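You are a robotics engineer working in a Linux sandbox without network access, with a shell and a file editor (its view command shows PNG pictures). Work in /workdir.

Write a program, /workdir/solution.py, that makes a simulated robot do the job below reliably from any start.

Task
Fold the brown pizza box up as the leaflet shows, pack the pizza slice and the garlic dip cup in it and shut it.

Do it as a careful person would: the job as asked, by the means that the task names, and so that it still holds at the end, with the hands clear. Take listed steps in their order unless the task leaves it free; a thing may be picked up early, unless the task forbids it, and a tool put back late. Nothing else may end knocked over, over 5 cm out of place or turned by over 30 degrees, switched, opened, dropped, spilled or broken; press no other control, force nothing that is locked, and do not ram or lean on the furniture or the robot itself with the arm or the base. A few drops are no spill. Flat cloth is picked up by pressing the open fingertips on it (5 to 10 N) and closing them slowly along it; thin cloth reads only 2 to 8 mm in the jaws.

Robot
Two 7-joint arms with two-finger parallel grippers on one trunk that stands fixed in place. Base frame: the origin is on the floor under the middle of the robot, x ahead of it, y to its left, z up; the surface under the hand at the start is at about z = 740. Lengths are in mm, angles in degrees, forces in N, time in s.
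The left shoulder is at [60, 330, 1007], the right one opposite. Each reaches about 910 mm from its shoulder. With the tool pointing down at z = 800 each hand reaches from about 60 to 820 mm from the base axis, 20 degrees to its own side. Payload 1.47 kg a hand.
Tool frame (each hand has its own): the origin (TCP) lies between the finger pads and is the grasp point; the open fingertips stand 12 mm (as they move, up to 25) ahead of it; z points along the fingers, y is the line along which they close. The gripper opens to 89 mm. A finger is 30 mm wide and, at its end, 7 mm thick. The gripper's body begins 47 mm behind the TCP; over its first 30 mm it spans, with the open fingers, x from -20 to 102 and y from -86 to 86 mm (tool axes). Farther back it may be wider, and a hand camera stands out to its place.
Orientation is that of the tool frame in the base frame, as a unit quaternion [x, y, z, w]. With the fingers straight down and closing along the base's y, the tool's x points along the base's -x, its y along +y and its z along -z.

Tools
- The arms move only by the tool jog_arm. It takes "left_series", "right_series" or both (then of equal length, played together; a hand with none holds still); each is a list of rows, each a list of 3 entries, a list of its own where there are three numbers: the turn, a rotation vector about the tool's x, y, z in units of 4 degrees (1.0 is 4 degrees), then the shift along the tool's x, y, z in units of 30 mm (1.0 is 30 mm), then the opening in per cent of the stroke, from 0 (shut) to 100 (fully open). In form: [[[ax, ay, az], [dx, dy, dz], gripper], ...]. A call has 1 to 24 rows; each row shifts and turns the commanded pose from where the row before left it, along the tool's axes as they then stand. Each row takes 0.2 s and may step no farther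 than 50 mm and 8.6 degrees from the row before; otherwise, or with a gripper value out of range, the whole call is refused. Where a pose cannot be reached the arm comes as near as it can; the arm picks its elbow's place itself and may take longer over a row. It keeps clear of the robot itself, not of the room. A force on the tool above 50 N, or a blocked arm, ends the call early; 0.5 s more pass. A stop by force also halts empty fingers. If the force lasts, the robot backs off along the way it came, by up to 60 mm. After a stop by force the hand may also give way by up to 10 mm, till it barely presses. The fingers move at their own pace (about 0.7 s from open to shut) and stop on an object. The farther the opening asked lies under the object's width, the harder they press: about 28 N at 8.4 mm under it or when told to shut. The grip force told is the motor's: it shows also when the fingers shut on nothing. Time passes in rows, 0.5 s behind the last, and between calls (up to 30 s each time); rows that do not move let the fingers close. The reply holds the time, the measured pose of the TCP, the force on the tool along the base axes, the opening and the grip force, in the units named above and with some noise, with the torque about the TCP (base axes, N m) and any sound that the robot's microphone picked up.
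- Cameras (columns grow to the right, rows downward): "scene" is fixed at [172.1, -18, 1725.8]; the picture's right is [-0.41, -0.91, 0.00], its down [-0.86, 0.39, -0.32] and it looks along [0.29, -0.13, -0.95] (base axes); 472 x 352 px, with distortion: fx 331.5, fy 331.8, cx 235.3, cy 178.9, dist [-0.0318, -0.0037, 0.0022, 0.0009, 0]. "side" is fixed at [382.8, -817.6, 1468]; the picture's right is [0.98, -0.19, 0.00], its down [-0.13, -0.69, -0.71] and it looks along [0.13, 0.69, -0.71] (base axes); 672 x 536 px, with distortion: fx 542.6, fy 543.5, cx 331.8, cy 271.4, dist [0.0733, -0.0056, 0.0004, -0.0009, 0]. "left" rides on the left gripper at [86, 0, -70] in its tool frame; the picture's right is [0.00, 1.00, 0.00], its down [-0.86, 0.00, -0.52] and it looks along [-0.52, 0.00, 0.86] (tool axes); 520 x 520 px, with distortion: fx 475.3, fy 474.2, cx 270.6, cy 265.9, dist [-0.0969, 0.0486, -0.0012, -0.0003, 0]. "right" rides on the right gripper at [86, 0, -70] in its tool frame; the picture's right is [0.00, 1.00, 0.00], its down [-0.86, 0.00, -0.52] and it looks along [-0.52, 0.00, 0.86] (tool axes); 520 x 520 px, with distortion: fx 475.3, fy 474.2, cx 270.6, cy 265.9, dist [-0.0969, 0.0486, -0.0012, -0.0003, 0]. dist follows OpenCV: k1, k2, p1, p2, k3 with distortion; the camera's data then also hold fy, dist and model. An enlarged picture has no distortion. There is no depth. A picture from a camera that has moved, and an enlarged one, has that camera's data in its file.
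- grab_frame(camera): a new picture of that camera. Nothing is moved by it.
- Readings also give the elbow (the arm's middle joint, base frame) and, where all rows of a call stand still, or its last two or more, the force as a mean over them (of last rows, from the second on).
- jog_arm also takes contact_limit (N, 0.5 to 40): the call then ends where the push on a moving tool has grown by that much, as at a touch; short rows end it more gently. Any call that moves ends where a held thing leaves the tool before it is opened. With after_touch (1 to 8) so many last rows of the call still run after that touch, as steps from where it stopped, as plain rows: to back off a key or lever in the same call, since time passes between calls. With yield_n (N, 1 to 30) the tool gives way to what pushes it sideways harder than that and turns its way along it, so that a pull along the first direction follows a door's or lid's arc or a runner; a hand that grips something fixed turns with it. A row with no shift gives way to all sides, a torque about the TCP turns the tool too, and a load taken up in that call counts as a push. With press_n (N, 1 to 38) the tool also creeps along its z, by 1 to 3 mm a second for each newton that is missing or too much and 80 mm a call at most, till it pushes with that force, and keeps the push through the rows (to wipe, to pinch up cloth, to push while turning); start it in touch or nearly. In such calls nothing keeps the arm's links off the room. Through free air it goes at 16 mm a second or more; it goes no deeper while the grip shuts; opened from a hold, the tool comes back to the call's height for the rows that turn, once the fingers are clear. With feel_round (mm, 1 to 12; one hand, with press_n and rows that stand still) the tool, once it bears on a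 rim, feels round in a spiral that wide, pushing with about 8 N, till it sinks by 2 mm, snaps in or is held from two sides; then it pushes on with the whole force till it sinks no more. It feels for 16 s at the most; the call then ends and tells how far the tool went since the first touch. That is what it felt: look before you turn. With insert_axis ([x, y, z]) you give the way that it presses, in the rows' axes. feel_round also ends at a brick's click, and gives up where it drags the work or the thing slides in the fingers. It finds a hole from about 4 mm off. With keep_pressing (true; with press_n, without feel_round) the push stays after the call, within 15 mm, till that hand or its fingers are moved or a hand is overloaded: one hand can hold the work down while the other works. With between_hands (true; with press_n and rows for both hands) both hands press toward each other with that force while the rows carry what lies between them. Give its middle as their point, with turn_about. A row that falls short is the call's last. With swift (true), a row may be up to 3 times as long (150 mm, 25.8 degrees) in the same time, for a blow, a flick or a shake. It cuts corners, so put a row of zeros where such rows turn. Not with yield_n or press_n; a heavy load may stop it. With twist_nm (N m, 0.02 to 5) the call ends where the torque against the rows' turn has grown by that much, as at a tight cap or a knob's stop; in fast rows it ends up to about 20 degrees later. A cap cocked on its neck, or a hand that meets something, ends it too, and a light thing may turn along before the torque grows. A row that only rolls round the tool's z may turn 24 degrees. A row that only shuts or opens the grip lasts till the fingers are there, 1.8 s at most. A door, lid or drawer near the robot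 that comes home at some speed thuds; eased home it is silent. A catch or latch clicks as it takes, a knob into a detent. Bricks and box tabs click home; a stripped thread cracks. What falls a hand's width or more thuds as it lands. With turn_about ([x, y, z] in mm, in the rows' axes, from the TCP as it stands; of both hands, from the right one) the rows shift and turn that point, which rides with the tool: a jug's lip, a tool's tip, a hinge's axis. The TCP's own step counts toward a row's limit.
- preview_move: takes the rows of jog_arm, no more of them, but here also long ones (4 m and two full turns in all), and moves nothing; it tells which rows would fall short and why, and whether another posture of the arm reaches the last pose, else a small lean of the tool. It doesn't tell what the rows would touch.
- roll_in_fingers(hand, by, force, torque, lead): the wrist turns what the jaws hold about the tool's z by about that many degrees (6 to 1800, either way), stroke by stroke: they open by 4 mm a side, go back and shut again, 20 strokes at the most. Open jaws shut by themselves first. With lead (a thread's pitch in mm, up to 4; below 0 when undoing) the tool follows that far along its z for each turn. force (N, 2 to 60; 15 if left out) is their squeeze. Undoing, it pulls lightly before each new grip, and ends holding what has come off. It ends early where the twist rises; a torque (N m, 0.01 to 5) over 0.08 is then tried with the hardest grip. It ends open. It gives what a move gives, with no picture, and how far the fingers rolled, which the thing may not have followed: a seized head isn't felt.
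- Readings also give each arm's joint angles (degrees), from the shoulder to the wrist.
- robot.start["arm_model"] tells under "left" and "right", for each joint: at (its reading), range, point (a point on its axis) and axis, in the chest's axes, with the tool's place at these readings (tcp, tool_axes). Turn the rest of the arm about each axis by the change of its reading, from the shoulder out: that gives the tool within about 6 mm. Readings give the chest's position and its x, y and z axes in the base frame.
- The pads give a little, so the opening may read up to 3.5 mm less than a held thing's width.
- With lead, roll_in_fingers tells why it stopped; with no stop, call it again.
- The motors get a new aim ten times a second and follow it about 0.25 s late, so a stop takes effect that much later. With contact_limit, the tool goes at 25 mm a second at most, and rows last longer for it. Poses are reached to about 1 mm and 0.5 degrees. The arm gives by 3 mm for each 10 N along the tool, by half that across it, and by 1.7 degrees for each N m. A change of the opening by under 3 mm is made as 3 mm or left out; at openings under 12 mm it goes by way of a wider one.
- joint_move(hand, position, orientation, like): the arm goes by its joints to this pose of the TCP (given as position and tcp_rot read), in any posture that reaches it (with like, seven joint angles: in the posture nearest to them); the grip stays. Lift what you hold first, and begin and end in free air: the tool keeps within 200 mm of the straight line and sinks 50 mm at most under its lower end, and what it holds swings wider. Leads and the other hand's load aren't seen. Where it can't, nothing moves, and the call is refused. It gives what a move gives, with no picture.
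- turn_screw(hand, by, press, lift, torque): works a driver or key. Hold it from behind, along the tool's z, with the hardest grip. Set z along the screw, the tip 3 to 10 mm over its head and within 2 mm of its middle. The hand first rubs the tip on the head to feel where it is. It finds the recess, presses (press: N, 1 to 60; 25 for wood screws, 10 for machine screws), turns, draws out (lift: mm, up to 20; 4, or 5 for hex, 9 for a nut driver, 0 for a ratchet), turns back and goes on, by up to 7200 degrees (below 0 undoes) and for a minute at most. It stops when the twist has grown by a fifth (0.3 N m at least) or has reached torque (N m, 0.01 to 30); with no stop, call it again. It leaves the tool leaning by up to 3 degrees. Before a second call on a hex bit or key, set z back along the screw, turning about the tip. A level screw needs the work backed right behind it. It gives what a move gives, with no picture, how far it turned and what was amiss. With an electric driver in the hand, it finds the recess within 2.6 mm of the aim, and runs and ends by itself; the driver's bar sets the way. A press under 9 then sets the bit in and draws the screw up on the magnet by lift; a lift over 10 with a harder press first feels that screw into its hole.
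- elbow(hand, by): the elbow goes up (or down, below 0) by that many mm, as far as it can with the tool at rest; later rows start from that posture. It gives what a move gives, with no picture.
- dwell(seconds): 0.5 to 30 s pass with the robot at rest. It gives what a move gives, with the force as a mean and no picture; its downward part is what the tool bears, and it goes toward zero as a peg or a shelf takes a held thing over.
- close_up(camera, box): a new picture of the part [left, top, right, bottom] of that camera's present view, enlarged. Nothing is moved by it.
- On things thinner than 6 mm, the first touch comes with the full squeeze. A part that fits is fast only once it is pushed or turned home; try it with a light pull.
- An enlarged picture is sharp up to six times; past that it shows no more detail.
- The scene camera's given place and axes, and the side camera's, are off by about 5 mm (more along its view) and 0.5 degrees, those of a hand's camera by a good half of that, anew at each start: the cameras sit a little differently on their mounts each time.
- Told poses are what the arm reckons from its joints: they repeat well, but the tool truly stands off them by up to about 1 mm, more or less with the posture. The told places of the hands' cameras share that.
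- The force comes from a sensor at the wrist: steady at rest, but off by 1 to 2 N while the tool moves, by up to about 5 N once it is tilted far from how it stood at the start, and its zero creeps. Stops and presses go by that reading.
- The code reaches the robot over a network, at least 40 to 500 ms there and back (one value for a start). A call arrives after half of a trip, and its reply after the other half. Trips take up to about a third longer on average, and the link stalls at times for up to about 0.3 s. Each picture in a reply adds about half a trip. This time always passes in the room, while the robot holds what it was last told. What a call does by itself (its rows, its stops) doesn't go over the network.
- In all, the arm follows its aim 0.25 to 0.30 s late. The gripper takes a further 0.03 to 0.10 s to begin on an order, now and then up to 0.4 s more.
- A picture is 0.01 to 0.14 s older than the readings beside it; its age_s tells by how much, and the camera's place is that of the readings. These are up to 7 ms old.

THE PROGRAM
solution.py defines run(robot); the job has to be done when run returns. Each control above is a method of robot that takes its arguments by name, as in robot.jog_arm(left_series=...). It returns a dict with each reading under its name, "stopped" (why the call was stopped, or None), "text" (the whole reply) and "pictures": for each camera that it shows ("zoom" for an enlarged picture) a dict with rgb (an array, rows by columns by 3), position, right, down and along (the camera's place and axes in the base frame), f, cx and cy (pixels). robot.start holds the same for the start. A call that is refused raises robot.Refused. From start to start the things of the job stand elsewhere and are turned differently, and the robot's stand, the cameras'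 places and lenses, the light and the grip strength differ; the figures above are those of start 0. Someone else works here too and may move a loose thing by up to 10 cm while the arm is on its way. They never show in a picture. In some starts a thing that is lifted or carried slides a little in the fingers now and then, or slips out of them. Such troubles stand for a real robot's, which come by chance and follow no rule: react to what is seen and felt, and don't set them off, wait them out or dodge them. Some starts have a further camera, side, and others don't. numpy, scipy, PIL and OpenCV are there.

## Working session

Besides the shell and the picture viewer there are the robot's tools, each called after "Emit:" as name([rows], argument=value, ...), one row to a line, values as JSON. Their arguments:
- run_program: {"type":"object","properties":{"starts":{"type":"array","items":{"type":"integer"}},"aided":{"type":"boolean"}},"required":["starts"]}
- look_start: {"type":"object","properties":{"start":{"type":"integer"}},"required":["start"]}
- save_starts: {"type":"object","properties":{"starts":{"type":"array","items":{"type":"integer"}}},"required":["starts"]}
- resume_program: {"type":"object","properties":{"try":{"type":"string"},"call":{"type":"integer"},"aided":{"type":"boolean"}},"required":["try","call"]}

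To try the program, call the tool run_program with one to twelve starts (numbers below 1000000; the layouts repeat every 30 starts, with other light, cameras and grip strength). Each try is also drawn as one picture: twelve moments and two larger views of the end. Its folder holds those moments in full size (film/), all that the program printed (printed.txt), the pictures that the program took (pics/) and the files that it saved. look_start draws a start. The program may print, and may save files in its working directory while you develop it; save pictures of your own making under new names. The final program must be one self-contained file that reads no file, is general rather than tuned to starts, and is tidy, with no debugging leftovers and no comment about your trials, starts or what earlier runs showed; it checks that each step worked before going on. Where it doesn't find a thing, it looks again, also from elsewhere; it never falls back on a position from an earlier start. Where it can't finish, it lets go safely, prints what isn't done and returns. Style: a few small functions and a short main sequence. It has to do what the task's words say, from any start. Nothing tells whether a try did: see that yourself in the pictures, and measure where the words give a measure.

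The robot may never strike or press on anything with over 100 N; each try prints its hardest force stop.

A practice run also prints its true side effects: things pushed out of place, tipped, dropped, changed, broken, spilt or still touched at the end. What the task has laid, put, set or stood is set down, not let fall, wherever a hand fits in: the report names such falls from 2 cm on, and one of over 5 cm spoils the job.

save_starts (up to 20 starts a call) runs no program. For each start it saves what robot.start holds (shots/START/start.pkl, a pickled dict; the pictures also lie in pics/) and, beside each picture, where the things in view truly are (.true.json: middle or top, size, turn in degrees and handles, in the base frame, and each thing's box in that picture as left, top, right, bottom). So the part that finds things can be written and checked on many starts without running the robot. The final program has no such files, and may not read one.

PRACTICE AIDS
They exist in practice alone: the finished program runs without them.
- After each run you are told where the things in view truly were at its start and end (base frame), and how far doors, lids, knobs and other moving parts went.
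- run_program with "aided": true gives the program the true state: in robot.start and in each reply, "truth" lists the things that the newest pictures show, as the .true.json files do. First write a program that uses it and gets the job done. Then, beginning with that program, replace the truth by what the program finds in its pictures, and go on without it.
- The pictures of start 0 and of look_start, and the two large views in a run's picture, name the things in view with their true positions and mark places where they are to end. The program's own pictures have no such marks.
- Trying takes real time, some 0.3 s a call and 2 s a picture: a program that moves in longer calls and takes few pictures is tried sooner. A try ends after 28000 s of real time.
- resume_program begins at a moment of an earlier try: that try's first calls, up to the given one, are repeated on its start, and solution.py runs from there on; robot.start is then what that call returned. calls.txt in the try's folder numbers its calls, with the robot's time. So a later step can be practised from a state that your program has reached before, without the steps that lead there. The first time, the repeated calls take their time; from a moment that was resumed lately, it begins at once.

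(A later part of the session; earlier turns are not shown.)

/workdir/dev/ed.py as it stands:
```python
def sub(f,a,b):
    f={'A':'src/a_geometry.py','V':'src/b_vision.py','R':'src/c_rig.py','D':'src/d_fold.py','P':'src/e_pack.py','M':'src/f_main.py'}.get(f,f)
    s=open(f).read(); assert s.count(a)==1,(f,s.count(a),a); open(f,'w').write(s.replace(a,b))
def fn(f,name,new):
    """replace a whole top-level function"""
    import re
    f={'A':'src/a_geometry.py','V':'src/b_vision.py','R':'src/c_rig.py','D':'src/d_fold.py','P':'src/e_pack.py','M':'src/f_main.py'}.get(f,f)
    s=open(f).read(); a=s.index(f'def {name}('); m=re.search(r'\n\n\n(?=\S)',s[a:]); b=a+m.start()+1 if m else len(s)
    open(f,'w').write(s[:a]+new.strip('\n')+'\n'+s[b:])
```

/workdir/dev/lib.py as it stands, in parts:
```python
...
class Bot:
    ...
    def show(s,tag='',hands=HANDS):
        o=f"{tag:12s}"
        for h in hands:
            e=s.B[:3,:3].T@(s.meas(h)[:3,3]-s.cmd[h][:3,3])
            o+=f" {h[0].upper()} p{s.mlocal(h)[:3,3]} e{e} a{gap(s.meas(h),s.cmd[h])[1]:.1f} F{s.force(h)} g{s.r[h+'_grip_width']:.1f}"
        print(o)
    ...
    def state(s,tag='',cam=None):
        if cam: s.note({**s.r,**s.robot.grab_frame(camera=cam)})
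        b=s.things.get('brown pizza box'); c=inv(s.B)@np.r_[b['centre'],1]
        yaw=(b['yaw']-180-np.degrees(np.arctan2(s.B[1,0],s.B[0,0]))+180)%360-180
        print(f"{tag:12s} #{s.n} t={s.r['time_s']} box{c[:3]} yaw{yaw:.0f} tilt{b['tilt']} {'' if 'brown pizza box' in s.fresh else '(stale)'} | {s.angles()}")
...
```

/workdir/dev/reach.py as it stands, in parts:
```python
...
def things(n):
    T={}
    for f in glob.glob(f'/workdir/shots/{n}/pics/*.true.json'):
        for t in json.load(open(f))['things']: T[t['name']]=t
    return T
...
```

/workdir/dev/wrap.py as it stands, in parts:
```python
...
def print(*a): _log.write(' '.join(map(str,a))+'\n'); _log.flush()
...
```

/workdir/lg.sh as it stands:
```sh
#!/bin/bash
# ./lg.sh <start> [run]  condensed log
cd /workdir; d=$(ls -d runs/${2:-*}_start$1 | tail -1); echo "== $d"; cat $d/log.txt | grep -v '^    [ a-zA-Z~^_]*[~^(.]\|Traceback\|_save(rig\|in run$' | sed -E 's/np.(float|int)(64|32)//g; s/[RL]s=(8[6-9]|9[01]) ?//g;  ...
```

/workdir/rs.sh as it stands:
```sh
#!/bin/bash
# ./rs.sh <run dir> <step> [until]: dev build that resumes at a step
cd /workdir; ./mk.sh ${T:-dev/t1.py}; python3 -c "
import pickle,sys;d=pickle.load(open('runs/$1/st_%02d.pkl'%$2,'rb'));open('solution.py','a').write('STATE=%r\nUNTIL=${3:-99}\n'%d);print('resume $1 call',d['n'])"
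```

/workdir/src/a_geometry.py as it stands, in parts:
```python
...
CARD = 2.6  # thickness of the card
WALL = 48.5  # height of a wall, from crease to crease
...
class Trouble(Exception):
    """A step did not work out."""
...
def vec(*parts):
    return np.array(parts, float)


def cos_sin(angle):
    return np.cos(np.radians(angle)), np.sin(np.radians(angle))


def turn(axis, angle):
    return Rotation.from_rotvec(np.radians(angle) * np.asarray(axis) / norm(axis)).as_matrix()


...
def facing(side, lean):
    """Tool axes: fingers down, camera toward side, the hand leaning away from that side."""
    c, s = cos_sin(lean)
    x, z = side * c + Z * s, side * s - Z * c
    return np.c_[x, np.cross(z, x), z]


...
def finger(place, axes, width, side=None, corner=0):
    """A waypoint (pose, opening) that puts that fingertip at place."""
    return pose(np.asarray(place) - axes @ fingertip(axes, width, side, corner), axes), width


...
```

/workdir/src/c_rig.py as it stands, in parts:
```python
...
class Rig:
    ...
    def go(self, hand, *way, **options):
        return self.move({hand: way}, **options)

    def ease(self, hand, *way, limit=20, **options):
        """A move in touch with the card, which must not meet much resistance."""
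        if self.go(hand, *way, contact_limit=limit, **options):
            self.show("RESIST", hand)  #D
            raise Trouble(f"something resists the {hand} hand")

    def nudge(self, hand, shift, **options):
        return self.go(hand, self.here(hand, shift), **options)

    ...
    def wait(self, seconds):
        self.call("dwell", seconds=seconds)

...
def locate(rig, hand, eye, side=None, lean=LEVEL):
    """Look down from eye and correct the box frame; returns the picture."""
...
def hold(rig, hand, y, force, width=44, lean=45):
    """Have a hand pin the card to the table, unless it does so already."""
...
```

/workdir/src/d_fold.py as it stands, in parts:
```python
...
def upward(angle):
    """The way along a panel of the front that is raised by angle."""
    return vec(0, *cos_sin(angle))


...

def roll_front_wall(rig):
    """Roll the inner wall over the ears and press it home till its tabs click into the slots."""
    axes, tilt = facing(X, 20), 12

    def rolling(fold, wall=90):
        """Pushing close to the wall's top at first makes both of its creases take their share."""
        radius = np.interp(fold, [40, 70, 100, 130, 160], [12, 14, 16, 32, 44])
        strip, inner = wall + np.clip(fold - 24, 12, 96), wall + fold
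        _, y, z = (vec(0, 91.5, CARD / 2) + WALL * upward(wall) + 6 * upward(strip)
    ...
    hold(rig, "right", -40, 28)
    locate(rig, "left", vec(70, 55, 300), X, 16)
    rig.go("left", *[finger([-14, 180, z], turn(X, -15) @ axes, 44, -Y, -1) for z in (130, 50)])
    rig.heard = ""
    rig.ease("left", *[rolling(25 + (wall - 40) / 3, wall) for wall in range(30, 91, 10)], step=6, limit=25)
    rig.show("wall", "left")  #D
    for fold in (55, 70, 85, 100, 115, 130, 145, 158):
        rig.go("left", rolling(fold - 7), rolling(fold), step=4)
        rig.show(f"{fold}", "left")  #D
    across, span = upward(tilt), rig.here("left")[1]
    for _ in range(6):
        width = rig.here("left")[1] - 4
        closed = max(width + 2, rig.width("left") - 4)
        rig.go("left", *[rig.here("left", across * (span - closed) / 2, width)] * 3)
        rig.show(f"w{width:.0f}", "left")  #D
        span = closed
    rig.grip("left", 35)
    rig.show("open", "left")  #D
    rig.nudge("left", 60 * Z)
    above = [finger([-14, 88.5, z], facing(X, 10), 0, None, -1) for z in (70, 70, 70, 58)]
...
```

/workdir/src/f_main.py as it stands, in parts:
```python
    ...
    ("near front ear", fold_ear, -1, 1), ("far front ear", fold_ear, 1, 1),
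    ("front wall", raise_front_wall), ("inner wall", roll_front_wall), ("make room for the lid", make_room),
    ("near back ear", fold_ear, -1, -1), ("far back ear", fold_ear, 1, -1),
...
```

Emit:
resume_program(try="042_start13", call=144, aided=true)

```text
start 13: the program ran to its end; ended at 319 s after 31 calls; force stops 0; side effects: lunch box is still touched; picture: runs/048_start13/film.png
truly, at the start (base frame, mm): brown pizza box middle [369.0, -182.0, 741.0], turned -178.0 degrees; pizza slice middle [493.0, 158.0, 750.0], turned 92.0 degrees; brown pizza box inside top [369.0, -183.0, 743.0], turned -178.0 degrees; garlic dip cup middle [434.0, 63.0, 752.0], turned -105.0 degrees; pizza box leaflet middle [728.0, -173.0, 873.0], turned -72.0 degrees; brown pizza box left back ear middle [484.0, -293.0, 741.0], turned to 0.0 degrees (shut 90.0, open 0.0); brown pizza box inner wall middle [363.0, -12.0, 741.0], turned to 0.0 degrees (shut 90.0, open 0.0); brown pizza box wall top middle [364.0, -39.0, 741.0], turned to -0.0 degrees (shut 90.0, open 0.0); brown pizza box left front ear middle [475.0, -60.0, 741.0], turned to -0.0 degrees (shut 90.0, open 0.0); brown pizza box left side middle [480.0, -178.0, 741.0], turned to 0.0 degrees (shut 90.0, open 0.0); brown pizza box left lid wing middle [478.0, -407.0, 741.0], turned to 0.0 degrees (shut 90.0, open 0.0); brown pizza box front wall middle [365.0, -66.0, 741.0], turned to -0.0 degrees (shut 90.0, open 0.0); brown pizza box back wall middle [373.0, -297.0, 741.0], turned to -0.0 degrees (shut 90.0, open 0.0); brown pizza box lid middle [377.0, -408.0, 741.0], turned to 0.0 degrees (shut 90.0, open 0.0); brown pizza box right front ear middle [254.0, -68.0, 741.0], turned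 to -0.0 degrees (shut 90.0, open 0.0); brown pizza box lid flap middle [381.0, -514.0, 741.0], turned to 0.0 degrees (shut 90.0, open 0.0)
truly, at the end (base frame, mm): brown pizza box middle [405.0, -203.0, 741.0], turned -179.0 degrees; pizza slice middle [493.0, 158.0, 750.0], turned 92.0 degrees; brown pizza box inside top [405.0, -205.0, 743.0], turned -179.0 degrees; garlic dip cup middle [434.0, 63.0, 752.0], turned -105.0 degrees; brown pizza box back wall middle [408.0, -319.0, 741.0], turned to 0.2 degrees (shut 90.0, open 0.0); brown pizza box inner wall middle [402.0, -91.0, 807.0], turned to 53.9 degrees (shut 90.0, open 0.0); brown pizza box right side middle [317.0, -206.0, 766.0], turned to 86.0 degrees (shut 90.0, open 0.0); brown pizza box left side middle [493.0, -201.0, 766.0], turned to 85.9 degrees (shut 90.0, open 0.0); brown pizza box wall top middle [402.0, -82.0, 783.0], turned to 10.9 degrees (shut 90.0, open 0.0); brown pizza box left back ear middle [506.0, -314.0, 765.0], turned to -23.1 degrees (shut 90.0, open 0.0); brown pizza box right back ear middle [304.0, -316.0, 764.0], turned to -35.2 degrees (shut 90.0, open 0.0); brown pizza box front wall middle [402.0, -97.0, 761.0], turned to 53.3 degrees (shut 90.0, open 0.0); brown pizza box right front ear middle [344.0, -114.0, 768.0], turned to 84.5 degrees (shut 90.0, open 0.0); brown pizza box left front ear middle [462.0, -111.0, 768.0], turned to 84.4 degrees (shut 90.0, open 0.0); brown pizza box lid middle [410.0, -430.0, 742.0], turned to -0.3 degrees (shut 90.0, open 0.0); brown pizza box right lid wing middle [310.0, -435.0, 742.0], turned to 0.1 degrees (shut 90.0, open 0.0)
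truly, parts that move: brown pizza box left back ear turns from 90 (shut) to 0 (open) degrees: 0 at the start, -23.2 to 0 on the way, -23.1 at the end; brown pizza box inner wall turns from 90 (shut) to 0 (open) degrees: 0 at the start, 0 to 94.1 on the way, 53.9 at the end; brown pizza box wall top turns from 90 (shut) to 0 (open) degrees: -0 at the start, -0 to 24.7 on the way, 10.9 at the end; brown pizza box left front ear turns from 90 (shut) to 0 (open) degrees: -0 at the start, -0 to 112.7 on the way, 84.4 at the end; brown pizza box left side turns from 90 (shut) to 0 (open) degrees: 0 at the start, 0 to 85.9 on the way, 85.9 at the end; brown pizza box left lid wing turns from 90 (shut) to 0 (open) degrees: 0 at the start, 0 to 0 on the way, 0 at the end; brown pizza box front wall turns from 90 (shut) to 0 (open) degrees: -0 at the start, -0 to 92.7 on the way, 53.3 at the end; brown pizza box back wall turns from 90 (shut) to 0 (open) degrees: -0 at the start, -0 to 0.2 on the way, 0.2 at the end
```

```bash
cd /workdir && ./lg.sh 13
```

```text
== runs/048_start13
STEP 7 inner wall #144 t=255 at [403.6 -200.8] 1
locate 10 #146 t=256 box[1.6 -0.4] yaw-0.2 | Ls=84 Rfe=84 Lfe=82 fw=46 wt=9 iw=16 
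wall L p[-8.2 116.5 86.3] e[-0.2 -0.4 0.1] F[-0.4 1.6 1.4] g44.1 | Rs=85 Ls=83 fw=90 wt=11 iw=21 
55 L p[-7.9 113.1 85.6] e[0.1 0.3 1.3] F[-0.4 1.4 2.5] g44.1 | Rs=85 Ls=83 fw=90 wt=14 iw=25 
70 L p[-7.9 108.1 83.4] e[0.1 -0.7 2.6] F[-0.2 1.6 5.3] g44.7 | Rs=85 Ls=83 fw=91 wt=17 iw=32 
85 L p[-6.6 100.7 80.4] e[1.4 -1.5 4.3] F[0.5 0.7 6.5] g45.6 | Rs=85 Ls=83 fw=91 wt=19 iw=37 
100 L p[-6.9 94.2 75.7] e[1.2 -1.1 2.8] F[1.1 1.1 5.4] g44.1 | Rs=85 Ls=83 fw=91 wt=17 iw=33 
115 L p[-6.3 83.9 69.8] e[1.9 -0.5 3.] F[2.5 1.5 5.6] g39.9 | Rs=85 Ls=83 fw=91 wt=22 iw=42 
130 L p[-5.5 78.6 63.8] e[2.8 1.8 5.9] F[0.7 6.3 10.9] g36.8 | Rs=85 Ls=82 Rfe=104 Lfe=98 fw=91 wt=23 iw=47 
145 L p[-4.8 77.2 54.8] e[3.4 0.5 6.1] F[2.4 5.4 12.6] g38.9 | Rs=85 Ls=82 Rfe=116 Lfe=105 fw=92 wt=25 iw=55 
158 L p[-4.5 78.5 48.5] e[3.8 -0.3 7.9] F[3.2 5. 14.6] g38.0 | Rs=85 Ls=82 Rfe=117 Lfe=105 fw=92 wt=25 iw=68 
w30 L p[-4.7 80.3 48.3] e[3.6 1.6 7.8] F[1.6 7.9 15.3] g34.0 | Rs=84 Ls=82 Rfe=126 Lfe=111 fw=93 wt=23 iw=71 
w26 L p[-4.7 80.5 48.2] e[3.6 -0.1 7.2] F[2.9 5.2 14.8] g33.6 | Rs=84 Ls=82 Rfe=127 Lfe=113 fw=93 wt=23 iw=72 
w22 L p[-4.8 80.4 48.2] e[3.5 -0.4 7.2] F[2.6 4.9 14.5] g33.6 | Rs=84 Ls=82 Rfe=124 Lfe=113 fw=93 wt=23 iw=72 
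w18 L p[-4.8 80.4 48.2] e[3.5 -0.4 7.2] F[2.7 4.8 14.3] g33.6 | Rs=84 Ls=82 Rfe=123 Lfe=113 fw=93 wt=23 iw=72 
w14 L p[-4.9 80.3 48.1] e[3.4 -0.5 7.1] F[2.6 4.8 14.2] g33.6 | Rs=84 Ls=82 Rfe=122 Lfe=113 fw=93 wt=23 iw=72 
w10 L p[-4.9 80.3 48.1] e[3.4 -0.5 7.1] F[2.5 4.9 14.3] g33.6 | Rs=83 Ls=82 Rfe=121 Lfe=113 fw=93 wt=23 iw=72 
open L p[-5.6 79.3 52.6] e[2.7 -1.5 11.6] F[-0.6 0.6 7.3] g37.2 | Rs=84 Ls=82 fw=90 wt=20 iw=70 
top L p[-3.7 87. 83.6] F[-0.1 0.6 3.2] g0.0 | Rs=84 Ls=82 Lfe=85 fw=66 wt=21 iw=84 
top L p[-3.4 86.9 81.8] e[0.3 -0.1 0.7] F[-0.2 0.2 4.3] g0.0 | Rs=84 Ls=82 Rfe=85 Lfe=85 fw=66 wt=21 iw=88 
top L p[-3.3 86.4 81.5] e[0.4 -0.6 2.9] F[-0.6 0.3 7.2] g0.0 | Rs=84 Ls=83 fw=66 wt=21 iw=88 
top L p[-3.4 85.6 79.9] e[0.3 -1.4 3.8] F[-0.6 0. 9.1] g0.0 | Rs=84 Ls=84 fw=67 wt=21 iw=92 
 line 776, in roll_front_wall
<run_path>.Trouble: the tabs do not click in
```

View /workdir/runs/048_start13/film.png

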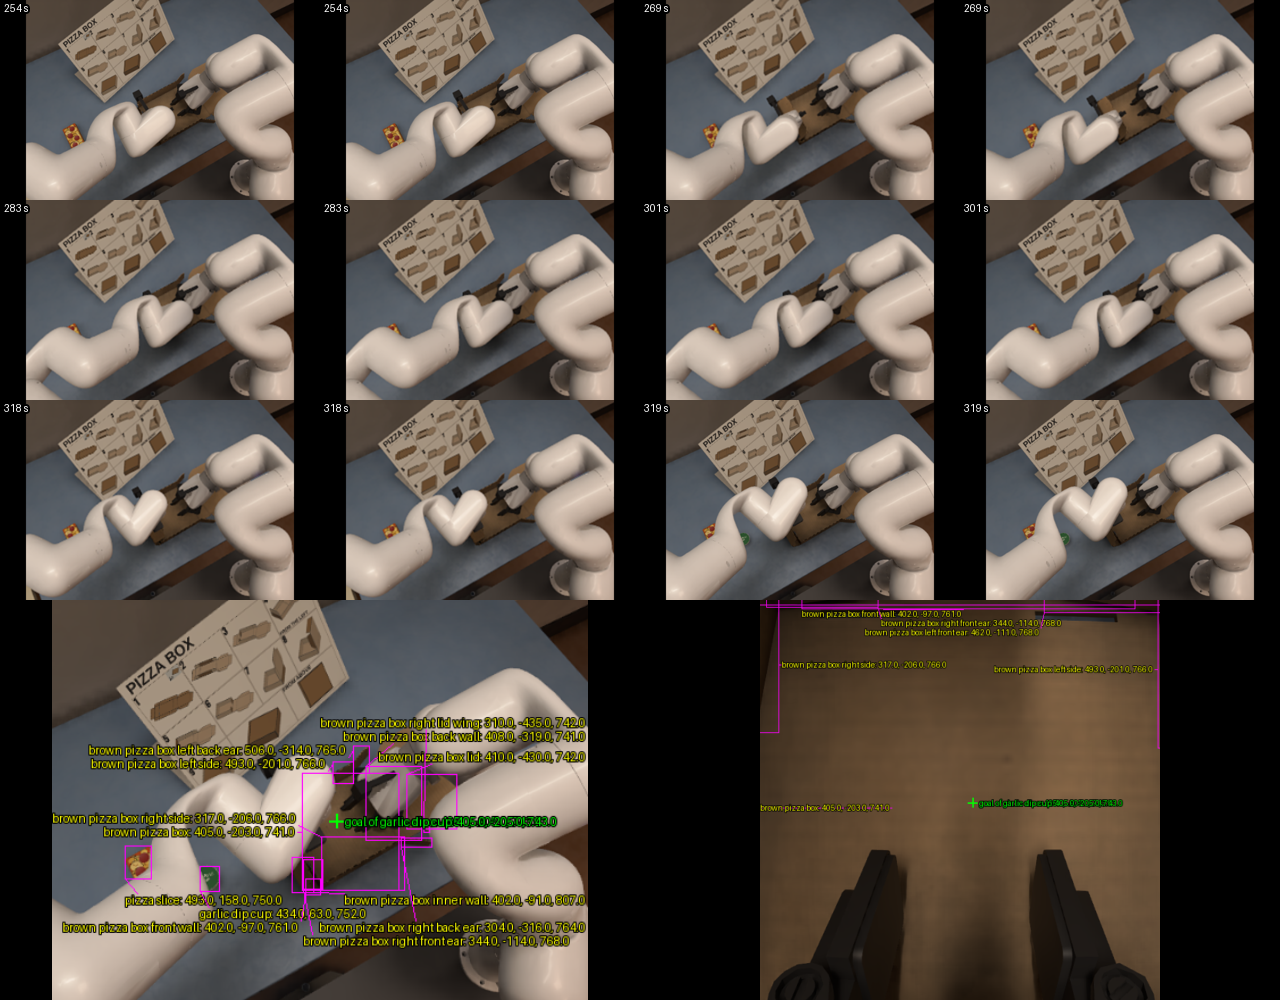

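```bash
cd /workdir && ls runs/048_start13 runs/048_start13/pics runs/048_start13/film; cat runs/048_start13/calls.txt | tail -32
```

```text
runs/048_start13:
calls.txt
film
film.png
g_146.pkl
g_146.png
log.txt
pics
printed.txt
q.txt
solution.py
st_07.pkl

runs/048_start13/film:
00_254s.png
01_254s.png
02_269s.png
03_269s.png
04_283s.png
05_283s.png
06_301s.png
07_301s.png
08_318s.png
09_318s.png
10_319s.png
11_319s.png

runs/048_start13/pics:
180_left.json
180_left.png
144 254.9 s jog_arm
145 255.9 s jog_arm
146 256.0 s grab_frame
147 258.5 s jog_arm
148 263.6 s jog_arm
149 264.6 s jog_arm
150 265.6 s jog_arm
151 266.9 s jog_arm
152 268.6 s jog_arm
153 270.0 s jog_arm
154 271.4 s jog_arm
155 272.8 s jog_arm
156 274.5 s jog_arm
157 276.1 s jog_arm
158 277.3 s jog_arm
159 283.3 s jog_arm
160 289.3 s jog_arm
161 295.3 s jog_arm
162 301.3 s jog_arm
163 304.0 s jog_arm
164 305.2 s jog_arm
165 306.8 s jog_arm
166 308.3 s jog_arm
167 309.1 s jog_arm
168 310.7 s dwell
169 311.5 s jog_arm
170 313.0 s dwell
171 313.8 s jog_arm
172 315.4 s dwell
173 316.2 s jog_arm
174 317.8 s dwell
175 318.9 s jog_arm
```

```bash
cd /workdir && python3 - <<'EOF'
import sys; sys.path.insert(0,'dev')
from ed import *
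sub('D','''        rig.show(f"{fold}", "left")  #D
''','''        rig.show(f"{fold}", "left")  #D
        rig.state("", "left"); print([(k, rig.things[k]["centre"]) for k in ("inner wall", "wall top", "front wall")])  #D
    raise Trouble("x")  #D
''')
EOF
./rs.sh 042_start13 7 9; cat dev/mont.py
```

```text
resume 042_start13 call 144
import sys,glob,cv2,numpy as np,os
d=sorted(glob.glob('/workdir/runs/*'))[-1]
args=sys.argv[1:]
if args and args[0].startswith('runs/'): d='/workdir/'+args.pop(0)
W=int(os.environ.get('W',480)); C=int(os.environ.get('C',3))
fs=[f'{d}/snap_{a}.png' if not a.endswith('.png') else f'{d}/{a}' for a in args] if args else sorted(glob.glob(d+'/snap_*.png'))
ims=[]
for f in fs:
    i=cv2.imread(f); i=cv2.resize(i,(W,int(W*i.shape[0]/i.shape[1])),interpolation=cv2.INTER_AREA)
    i=(255*(i/255.)**0.75).astype(np.uint8)
    cv2.putText(i,os.path.basename(f)[:-4].replace('snap_',''),(4,16),0,0.55,(0,255,255),1); ims.append(i)
H=max(i.shape[0] for i in ims); ims=[np.pad(i,((0,H-i.shape[0]),(0,0),(0,0))) for i in ims]
C=min(C,len(ims))
while len(ims)%C: ims.append(np.zeros_like(ims[0]))
cv2.imwrite('/workdir/pics/m.png',np.vstack([np.hstack(ims[k:k+C]) for k in range(0,len(ims),C)]))
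```

Emit:
resume_program(try="042_start13", call=144, aided=true)

```text
start 13: the program ran to its end; ended at 276 s after 20 calls; force stops 0; side effects: lunch box is still touched; lunch box front is still touched; lunch box roll is still touched; lunch box inner is still touched; picture: runs/049_start13/film.png
truly, at the start (base frame, mm): brown pizza box middle [369.0, -182.0, 741.0], turned -178.0 degrees; pizza slice middle [493.0, 158.0, 750.0], turned 92.0 degrees; brown pizza box inside top [369.0, -183.0, 743.0], turned -178.0 degrees; garlic dip cup middle [434.0, 63.0, 752.0], turned -105.0 degrees; pizza box leaflet middle [728.0, -173.0, 873.0], turned -72.0 degrees; brown pizza box left back ear middle [484.0, -293.0, 741.0], turned to 0.0 degrees (shut 90.0, open 0.0); brown pizza box inner wall middle [363.0, -12.0, 741.0], turned to 0.0 degrees (shut 90.0, open 0.0); brown pizza box wall top middle [364.0, -39.0, 741.0], turned to -0.0 degrees (shut 90.0, open 0.0); brown pizza box left front ear middle [475.0, -60.0, 741.0], turned to -0.0 degrees (shut 90.0, open 0.0); brown pizza box left side middle [480.0, -178.0, 741.0], turned to 0.0 degrees (shut 90.0, open 0.0); brown pizza box left lid wing middle [478.0, -407.0, 741.0], turned to 0.0 degrees (shut 90.0, open 0.0); brown pizza box front wall middle [365.0, -66.0, 741.0], turned to -0.0 degrees (shut 90.0, open 0.0); brown pizza box back wall middle [373.0, -297.0, 741.0], turned to -0.0 degrees (shut 90.0, open 0.0); brown pizza box lid middle [377.0, -408.0, 741.0], turned to 0.0 degrees (shut 90.0, open 0.0); brown pizza box right front ear middle [254.0, -68.0, 741.0], turned to -0.0 degrees (shut 90.0, open 0.0); brown pizza box lid flap middle [381.0, -514.0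, 741.0], turned to 0.0 degrees (shut 90.0, open 0.0)
truly, at the end (base frame, mm): brown pizza box middle [405.0, -203.0, 741.0], turned -179.0 degrees; pizza slice middle [493.0, 158.0, 750.0], turned 92.0 degrees; brown pizza box inside top [405.0, -205.0, 743.0], turned -179.0 degrees; garlic dip cup middle [434.0, 63.0, 752.0], turned -105.0 degrees; brown pizza box wall top middle [403.0, -115.0, 793.0], turned to 24.9 degrees (shut 90.0, open 0.0); brown pizza box inner wall middle [403.0, -140.0, 794.0], turned to 67.3 degrees (shut 90.0, open 0.0); brown pizza box front wall middle [403.0, -113.0, 766.0], turned to 92.3 degrees (shut 90.0, open 0.0); brown pizza box right front ear middle [339.0, -132.0, 768.0], turned to 121.5 degrees (shut 90.0, open 0.0); brown pizza box left front ear middle [465.0, -122.0, 769.0], turned to 107.6 degrees (shut 90.0, open 0.0); brown pizza box back wall middle [408.0, -319.0, 741.0], turned to 0.2 degrees (shut 90.0, open 0.0); brown pizza box right side middle [316.0, -205.0, 766.0], turned to 84.5 degrees (shut 90.0, open 0.0); brown pizza box left side middle [495.0, -201.0, 765.0], turned to 82.2 degrees (shut 90.0, open 0.0); brown pizza box right back ear middle [303.0, -316.0, 764.0], turned to -35.2 degrees (shut 90.0, open 0.0); brown pizza box left back ear middle [508.0, -314.0, 764.0], turned to -23.2 degrees (shut 90.0, open 0.0); brown pizza box lid middle [410.0, -429.0, 742.0], turned to -0.2 degrees (shut 90.0, open 0.0); brown pizza box right lid wing middle [310.0, -435.0, 742.0], turned to 0.1 degrees (shut 90.0, open 0.0)
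truly, parts that move: brown pizza box left back ear turns from 90 (shut) to 0 (open) degrees: 0 at the start, -23.2 to 0 on the way, -23.2 at the end; brown pizza box inner wall turns from 90 (shut) to 0 (open) degrees: 0 at the start, 0 to 67.3 on the way, 67.3 at the end; brown pizza box wall top turns from 90 (shut) to 0 (open) degrees: -0 at the start, -0 to 24.9 on the way, 24.9 at the end; brown pizza box left front ear turns from 90 (shut) to 0 (open) degrees: -0 at the start, -0 to 107.6 on the way, 107.6 at the end; brown pizza box left side turns from 90 (shut) to 0 (open) degrees: 0 at the start, 0 to 83.9 on the way, 82.2 at the end; brown pizza box left lid wing turns from 90 (shut) to 0 (open) degrees: 0 at the start, 0 to 0 on the way, 0 at the end; brown pizza box front wall turns from 90 (shut) to 0 (open) degrees: -0 at the start, -0 to 92.3 on the way, 92.3 at the end; brown pizza box back wall turns from 90 (shut) to 0 (open) degrees: -0 at the start, -0 to 0.2 on the way, 0.2 at the end
```

```bash
cd /workdir && ./lg.sh 13; python3 -c "
import cv2,glob,numpy as np
d=sorted(glob.glob('runs/*_start13'))[-1]
f=sorted(glob.glob(d+'/g_*.png'))[1:9]
im=[cv2.resize(cv2.convertScaleAbs(cv2.imread(x),alpha=1.6),(390,390)) for x in f]
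cv2.imwrite('pics/m.png',np.vstack([np.hstack(im[:4]),np.hstack(im[4:8])]))"
```

```text
== runs/049_start13
STEP 7 inner wall #144 t=255 at [403.6 -200.8] 1
locate 10 #146 t=256 box[1.6 -0.4] yaw-0.2 | Ls=84 Rfe=84 Lfe=82 fw=46 wt=9 iw=16 
wall L p[-8. 117.1 86.5] e[0. 0.2 0.3] F[0.7 1.7 1.5] g44.1 | Rs=85 Ls=83 fw=90 wt=11 iw=22 
55 L p[-7.9 112.5 85.4] e[0.1 -0.3 1.1] F[0.2 1.6 2.6] g44.3 | Rs=85 Ls=83 fw=91 wt=14 iw=25 
 #150 t=265 box[1.6 -0.4] yaw-0.2 | Rs=85 Ls=83 fw=91 wt=14 iw=25 
[('inner wall', [403.0, -129.0, 814.0]), ('wall top', [403.0, -113.0, 793.0]), ('front wall', [403.0, -112.0, 766.0])]
70 L p[-7.9 107.7 83.5] e[0.1 -1.1 2.7] F[0.1 1.6 4.6] g44.7 | Rs=85 Ls=83 fw=91 wt=17 iw=31 
 #152 t=266 box[1.6 -0.4] yaw-0.2 | Rs=85 Ls=83 fw=91 wt=17 iw=31 
[('inner wall', [403.0, -132.0, 812.0]), ('wall top', [403.0, -113.0, 793.0]), ('front wall', [403.0, -112.0, 766.0])]
85 L p[-7.1 100.7 80.4] e[0.9 -1.5 4.3] F[0.7 0.8 5.8] g45.6 | Rs=85 Ls=83 fw=91 wt=18 iw=35 
 #154 t=267 box[1.6 -0.4] yaw-0.2 | Rs=85 Ls=83 fw=91 wt=18 iw=35 
[('inner wall', [403.0, -133.0, 810.0]), ('wall top', [403.0, -113.0, 793.0]), ('front wall', [403.0, -112.0, 766.0])]
100 L p[-7. 94.1 76.2] e[1.1 -1.2 3.3] F[0.9 1.6 4.3] g43.7 | Rs=85 Ls=83 fw=91 wt=17 iw=33 
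 #156 t=269 box[1.6 -0.4] yaw-0.2 | Rs=85 Ls=83 fw=91 wt=17 iw=33 
[('inner wall', [403.0, -132.0, 811.0]), ('wall top', [403.0, -113.0, 793.0]), ('front wall', [403.0, -112.0, 766.0])]
115 L p[-6.5 84.1 70.7] e[1.7 -0.3 3.9] F[2.8 1.9 5.6] g39.7 | Rs=85 Ls=83 fw=91 wt=21 iw=41 
 #158 t=270 box[1.6 -0.4] yaw-0.2 | Rs=85 Ls=83 fw=91 wt=21 iw=41 
[('inner wall', [403.0, -136.0, 806.0]), ('wall top', [403.0, -113.0, 793.0]), ('front wall', [403.0, -112.0, 766.0])]
130 L p[-5.6 78.4 63.7] e[2.7 1.6 5.8] F[0.8 7.3 11.4] g37.2 | Rs=85 Ls=82 Rfe=104 Lfe=98 fw=91 wt=22 iw=48 
 #160 t=272 box[1.6 -0.4] yaw-0.2 | Rs=85 Ls=82 Rfe=105 Lfe=98 fw=91 wt=22 iw=48 
[('inner wall', [403.0, -138.0, 803.0]), ('wall top', [403.0, -114.0, 793.0]), ('front wall', [403.0, -112.0, 766.0])]
145 L p[-5.1 77.2 56.] e[3.1 0.5 7.3] F[1.7 6.4 13.] g38.4 | Rs=85 Ls=82 Rfe=118 Lfe=106 fw=92 wt=24 iw=55 
 #162 t=274 box[1.6 -0.4] yaw-0.2 | Rs=85 Ls=82 Rfe=118 Lfe=106 fw=92 wt=24 iw=55 
[('inner wall', [403.0, -140.0, 799.0]), ('wall top', [403.0, -115.0, 793.0]), ('front wall', [403.0, -112.0, 766.0])]
158 L p[-4.6 78.3 48.3] e[3.7 -0.5 7.7] F[2.7 4.5 14.3] g38.4 | Rs=84 Ls=82 Rfe=122 Lfe=108 fw=92 wt=25 iw=67 
 #164 t=276 box[1.6 -0.4] yaw-0.2 | Rs=84 Ls=82 Rfe=122 Lfe=108 fw=92 wt=25 iw=67 
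[('inner wall', [403.0, -140.0, 794.0]), ('wall top', [403.0, -115.0, 793.0]), ('front wall', [403.0, -113.0, 766.0])]
 line 756, in roll_front_wall
<run_path>.Trouble: x
```

View /workdir/pics/m.png

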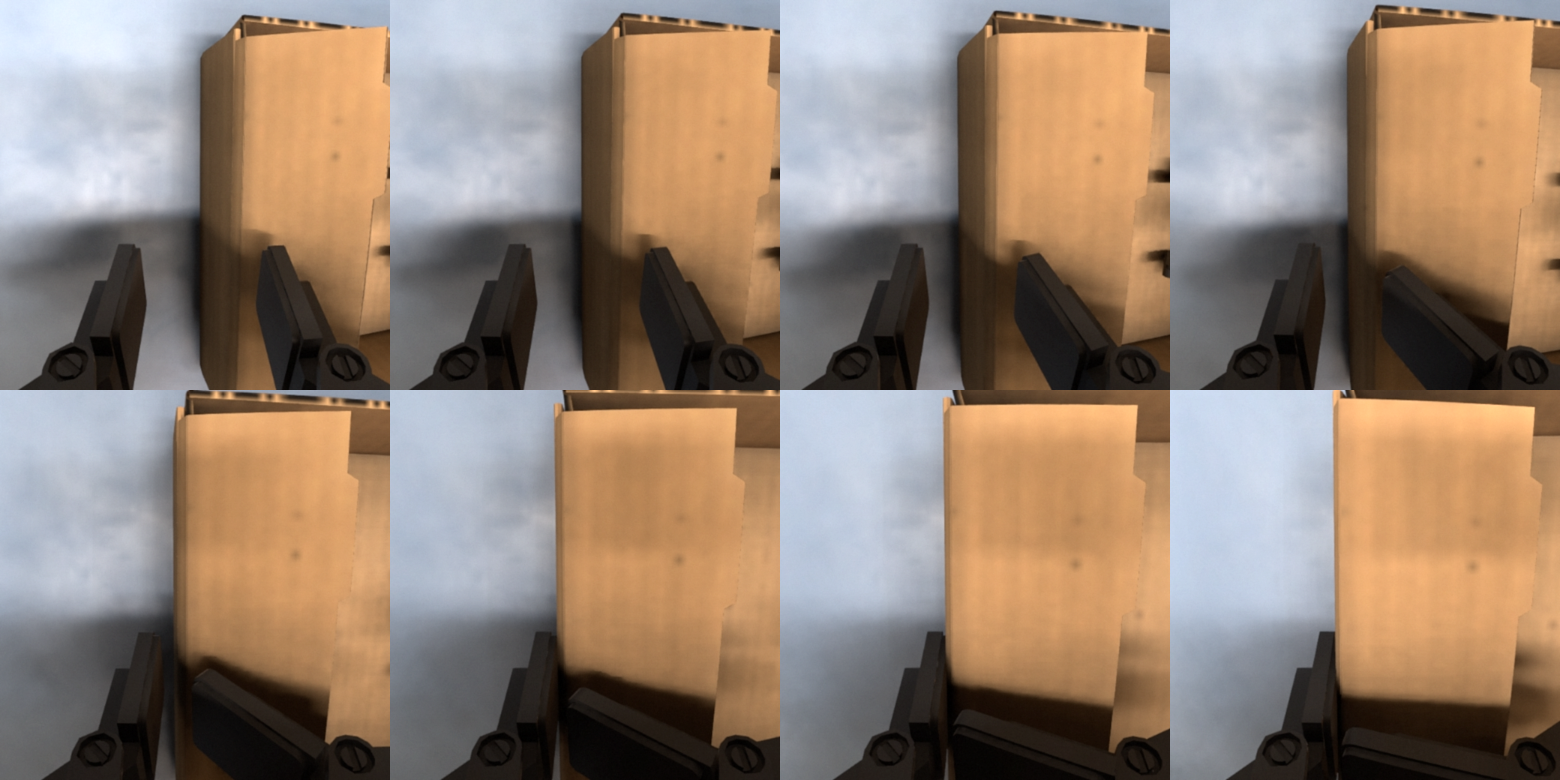

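```bash
cd /workdir && cat > /tmp/e.py <<'EOF'
import sys; sys.path.insert(0,'dev')
from ed import *
s=open('src/d_fold.py').read()
a=s.index('def roll_front_wall(rig):'); b=s.index('    across, span = upward(tilt)')
new='''def on_inner_wall(wall, fold, reach, off=0):
    """A point on the inner wall's outside; fold is the sum of the two creases at the wall's top."""
    y, z = (vec(0, 91.5, CARD / 2) + WALL * upward(wall) + 6 * upward(wall + np.clip(fold - 24, 12, 96))
            + reach * upward(wall + fold) + (CARD / 2 + off) * upward(wall + fold - 90))[1:]
    return vec(-14, y, z)


def crease_wall_top(rig):
    """Bend the inner wall over close to its root, so that the outer of the two creases gives."""
    axes = turn(X, -15) @ facing(X, 20)

    def bending(wall, fold):
        place = on_inner_wall(wall, fold, np.interp(fold, [55, 90], [10, 20]), 7 * abs(cos_sin(wall + fold - 165)[1]))
        return finger(place, axes, 0, None, -1)

    hold(rig, "right", -40, 28)
    locate(rig, "left", vec(70, 55, 300), X, 16)
    rig.go("left", *[finger([-14, 175, z], axes, 0, None, -1) for z in (130, 42)])
    rig.ease("left", *[bending(wall, 25 + (wall - 40) / 3) for wall in range(30, 91, 10)], step=6, limit=25)
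    rig.show("wall", "left")  #D
    for fold in (65, 85, 105, 125):  #D
        rig.ease("left", bending(90, fold - 10), bending(90, fold), step=4, limit=25)  #D
        rig.show(f"{fold}", "left")  #D
        rig.state("", "left")  #D
    rig.wait(3)
    rig.go("left", *[bending(wall, wall + 10) for wall in range(90, 39, -10)], step=8)
    rig.nudge("left", vec(0, 25, 60))
    rig.state("creased")  #D


def roll_front_wall(rig):
    """Straddle the wall, roll the inner wall over the ears and press its tabs into the slots."""
    axes, tilt = facing(X, 20), 12

    def rolling(wall, fold):
        place = on_inner_wall(wall, fold, np.interp(fold, [100, 125, 160], [30, 38, 44]))
        lean = np.interp(wall + fold, [165, 190, 248], [-28, -15, tilt])
        c, s = cos_sin(lean)
        width = 42 if wall < 90 else np.clip((94 - place[1]) * c + max(0, (50 - place[2]) * s), 9, 46)
        return finger(place, turn(X, lean) @ axes, width, -Y, -1)

    rig.go("left", finger([-14, 150, 110], turn(X, -28) @ axes, 42, -Y, -1), rolling(45, 45))
    rig.heard = ""
    for wall, fold in ((58, 70), (63, 85), (63, 102), (76, 101), (90, 100), (90, 115), (90, 130), (90, 145), (90, 158)):  #D
        rig.ease("left", rolling(wall, fold), step=4, limit=25)  #D
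        rig.show(f"{wall} {fold}", "left")  #D
        if fold in (85, 102, 100, 130): rig.state("", "left")  #D
'''
open('src/d_fold.py','w').write(s[:a]+new+s[b:])
sub('M','("inner wall", roll_front_wall)','("wall top", lambda r: (crease_wall_top(r), roll_front_wall(r)))')
EOF
python3 /tmp/e.py && ./rs.sh 042_start13 7 8
cat > mg.sh <<'EOF'
#!/bin/bash
# ./mg.sh <start> <from> <to> [run]: montage of grabbed pictures
cd /workdir; python3 -c "
import cv2,glob,numpy as np,os
d=sorted(glob.glob('runs/${4:-*}_start$1'))[-1]
f=sorted(glob.glob(d+'/g_*.png'))[$2:$3]
W=${W:-330}
im=[cv2.putText(cv2.resize(cv2.convertScaleAbs(cv2.imread(x),alpha=1.4),(W,W),interpolation=cv2.INTER_AREA),os.path.basename(x)[2:5],(4,16),0,.55,(0,255,255),1) for x in f]
C=min(4,len(im))
while len(im)%C: im.append(0*im[0])
cv2.imwrite('pics/m.png',np.vstack([np.hstack(im[k:k+C]) for k in range(0,len(im),C)]))"
EOF
chmod +x mg.sh
```

```text
resume 042_start13 call 144
```

Emit:
resume_program(try="042_start13", call=144, aided=true)

```text
start 13: the program ran to its end; ended at 317 s after 48 calls; force stops 0; side effects: lunch box is still touched; picture: runs/050_start13/film.png
truly, at the start (base frame, mm): brown pizza box middle [369.0, -182.0, 741.0], turned -178.0 degrees; pizza slice middle [493.0, 158.0, 750.0], turned 92.0 degrees; brown pizza box inside top [369.0, -183.0, 743.0], turned -178.0 degrees; garlic dip cup middle [434.0, 63.0, 752.0], turned -105.0 degrees; pizza box leaflet middle [728.0, -173.0, 873.0], turned -72.0 degrees; brown pizza box left back ear middle [484.0, -293.0, 741.0], turned to 0.0 degrees (shut 90.0, open 0.0); brown pizza box inner wall middle [363.0, -12.0, 741.0], turned to 0.0 degrees (shut 90.0, open 0.0); brown pizza box wall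 top middle [364.0, -39.0, 741.0], turned to -0.0 degrees (shut 90.0, open 0.0); brown pizza box left front ear middle [475.0, -60.0, 741.0], turned to -0.0 degrees (shut 90.0, open 0.0); brown pizza box left side middle [480.0, -178.0, 741.0], turned to 0.0 degrees (shut 90.0, open 0.0); brown pizza box left lid wing middle [478.0, -407.0, 741.0], turned to 0.0 degrees (shut 90.0, open 0.0); brown pizza box front wall middle [365.0, -66.0, 741.0], turned to -0.0 degrees (shut 90.0, open 0.0); brown pizza box back wall middle [373.0, -297.0, 741.0], turned to -0.0 degrees (shut 90.0, open 0.0); brown pizza box lid middle [377.0, -408.0, 741.0], turned to 0.0 degrees (shut 90.0, open 0.0); brown pizza box right front ear middle [254.0, -68.0, 741.0], turned to -0.0 degrees (shut 90.0, open 0.0); brown pizza box lid flap middle [381.0, -514.0, 741.0], turned to 0.0 degrees (shut 90.0, open 0.0)
truly, at the end (base frame, mm): brown pizza box middle [405.0, -202.0, 741.0], turned -179.0 degrees; pizza slice middle [493.0, 158.0, 750.0], turned 92.0 degrees; brown pizza box inside top [405.0, -204.0, 743.0], turned -179.0 degrees; garlic dip cup middle [434.0, 63.0, 752.0], turned -105.0 degrees; brown pizza box back wall middle [408.0, -318.0, 742.0], turned to 0.3 degrees (shut 90.0, open 0.0); brown pizza box inner wall middle [402.0, -101.0, 797.0], turned to 69.2 degrees (shut 90.0, open 0.0); brown pizza box right side middle [318.0, -204.0, 766.0], turned to 90.2 degrees (shut 90.0, open 0.0); brown pizza box left side middle [493.0, -200.0, 766.0], turned to 87.1 degrees (shut 90.0, open 0.0); brown pizza box wall top middle [402.0, -81.0, 783.0], turned to 32.3 degrees (shut 90.0, open 0.0); brown pizza box right back ear middle [306.0, -315.0, 765.0], turned to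 -35.2 degrees (shut 90.0, open 0.0); brown pizza box left back ear middle [506.0, -313.0, 765.0], turned to -23.1 degrees (shut 90.0, open 0.0); brown pizza box front wall middle [402.0, -96.0, 761.0], turned to 51.8 degrees (shut 90.0, open 0.0); brown pizza box right front ear middle [346.0, -114.0, 765.0], turned to 87.5 degrees (shut 90.0, open 0.0); brown pizza box left front ear middle [461.0, -110.0, 767.0], turned to 85.1 degrees (shut 90.0, open 0.0); brown pizza box lid middle [410.0, -428.0, 742.0], turned to -0.3 degrees (shut 90.0, open 0.0); brown pizza box right lid wing middle [310.0, -434.0, 742.0], turned to 0.1 degrees (shut 90.0, open 0.0)
truly, parts that move: brown pizza box left back ear turns from 90 (shut) to 0 (open) degrees: 0 at the start, -23.2 to 0 on the way, -23.1 at the end; brown pizza box inner wall turns from 90 (shut) to 0 (open) degrees: 0 at the start, 0 to 120.3 on the way, 69.2 at the end; brown pizza box wall top turns from 90 (shut) to 0 (open) degrees: -0 at the start, -0 to 61.3 on the way, 32.3 at the end; brown pizza box left front ear turns from 90 (shut) to 0 (open) degrees: -0 at the start, -0 to 102.2 on the way, 85.1 at the end; brown pizza box left side turns from 90 (shut) to 0 (open) degrees: 0 at the start, 0 to 90.2 on the way, 87.1 at the end; brown pizza box left lid wing turns from 90 (shut) to 0 (open) degrees: 0 at the start, 0 to 0 on the way, 0 at the end; brown pizza box front wall turns from 90 (shut) to 0 (open) degrees: -0 at the start, -0 to 91.8 on the way, 51.8 at the end; brown pizza box back wall turns from 90 (shut) to 0 (open) degrees: -0 at the start, -0 to 0.3 on the way, 0.3 at the end
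```

```bash
cd /workdir && ./lg.sh 13 | grep -v '^ #'; ./mg.sh 13 1 9
```

```text
== runs/050_start13
STEP 7 wall top #144 t=255 at [403.6 -200.8] 1
locate 15 #146 t=256 box[1.5 -0.5] yaw-0.2 | Ls=84 Rfe=84 Lfe=82 fw=46 wt=9 iw=16 
wall L p[-8.7 94.1 94.1] e[-0.5 -0. 0.7] F[-0.5 1.9 0.4] g0.0 | Rs=85 Ls=83 fw=90 wt=11 iw=21 
65 L p[-7.9 85.9 90.2] e[0.4 1.7 1.1] F[-1.5 4.2 2.7] g0.0 | Rs=85 Ls=83 Rfe=98 Lfe=95 fw=91 wt=21 iw=36 
85 L p[-6.9 75.9 87.3] e[1.3 0.7 3.5] F[-1.1 4.6 5.9] g0.0 | Rs=85 Ls=82 Rfe=109 Lfe=102 fw=92 wt=30 iw=46 
105 L p[-6.8 72.8 81.8] e[1.4 0.5 4.6] F[0.4 3.1 6.8] g0.0 | Rs=85 Ls=82 Rfe=109 Lfe=102 fw=92 wt=45 iw=46 
125 L p[-6.8 72. 80.5] e[1.5 -0.6 10.3] F[-2.3 6.1 15.3] g0.0 | Rs=85 Ls=83 Rfe=111 Lfe=102 fw=92 wt=46 iw=47 
creased #159 t=278 box[1.5 -0.5] yaw-0.2 | Rs=85 Ls=84 Rfe=84 Lfe=83 fw=52 wt=26 iw=20 
58 70 L p[-7.9 130.4 88.1] e[0.2 0.6 0.9] F[-1.3 0.3 0.2] g41.6 | Rs=85 Ls=83 fw=70 wt=28 iw=22 
63 85 L p[-8.6 116.8 82.1] e[-0.5 -0.1 1.1] F[-1.2 0.7 2.3] g42.0 | Rs=85 Ls=83 fw=76 wt=36 iw=30 
63 102 L p[-8.5 110.6 75.1] e[-0.5 -0.5 3.2] F[-0.9 0.5 4.1] g42.0 | Rs=85 Ls=83 fw=77 wt=45 iw=39 
76 101 L p[-8.5 97.4 73.5] e[-0.4 0. 1.7] F[-1. 0.5 3.5] g42.0 | Rs=85 Ls=83 fw=88 wt=47 iw=41 
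90 100 L p[-7.5 82. 72.4] e[0.6 1.1 2.9] F[-1.1 1.4 4.7] g37.2 | Rs=85 Ls=84 Rfe=95 Lfe=96 fw=91 wt=53 iw=44 
90 115 L p[-6.6 76.9 65.4] e[1.5 -0.3 4.6] F[0.5 0.1 8.4] g42.0 | Rs=85 Ls=85 Rfe=95 Lfe=95 fw=91 wt=55 iw=56 
90 130 L p[-6. 74.8 58.7] e[2.1 -0.1 6.1] F[2.3 -0.9 8.2] g39.9 | fw=91 wt=56 iw=75 
90 145 L p[-6.2 74.6 52.6] e[2. -1.5 7.] F[2. -0.7 9.1] g38.9 | fw=91 wt=57 iw=91 
90 158 L p[-7.7 78. 44.8] e[0.5 -0.8 4.6] F[0.7 -0.3 6.2] g34.9 | fw=89 wt=61 iw=105 
w30 L p[-8.7 80.2 41.8] e[-0.4 0.5 1.4] F[-0.4 -1.6 2.4] g28.3 | fw=89 wt=58 iw=106 
w26 L p[-8.2 81.5 41.3] e[0. -0.2 0.5] F[0. -2.6 -0.1] g24.8 | fw=89 wt=57 iw=110 
w22 L p[-8.4 83.2 41.7] e[-0.2 -0.4 0.5] F[0.6 -2.9 -0.5] g21.2 | fw=90 wt=56 iw=115 
w18 L p[-8.7 84.6 41.9] e[-0.4 -1. 0.3] F[1.1 -3.7 -1.3] g16.8 | fw=90 wt=57 iw=120 
w14 L p[-8.9 85.6 42.2] e[-0.6 -1.9 0.2] F[1.9 -6.6 0.8] g15.1 | fw=90 wt=59 iw=120 
w10 L p[-9.2 86.3 42.2] e[-1. -3.2 -0.2] F[2.3 -8.3 1.1] g14.7 | fw=90 wt=59 iw=120 
open L p[-9.6 85.9 43.2] e[-1.3 -3.6 0.8] F[0.5 -1.4 2.3] g35.3 | fw=89 wt=52 iw=111 
top L p[-4. 89.1 79.7] F[0.1 0.6 0.7] g0.0 | Lfe=85 fw=50 wt=36 iw=83 
top L p[-3.9 88.3 79.1] e[0.1 -0.8 1.9] F[-0.9 -0.1 3.2] g0.0 | fw=52 wt=36 iw=83 
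top L p[-3.6 87.6 78.3] e[0.4 -1.5 3.6] F[-1.1 -0.1 5.2] g0.0 | fw=52 wt=36 iw=84 
top L p[-3.8 86.6 76.6] e[0.1 -2.5 4.4] F[-1.4 -0.3 6.7] g0.0 | fw=53 wt=37 iw=86 
 line 984, in <lambda>
 line 798, in roll_front_wall
<run_path>.Trouble: the tabs do not click in
```

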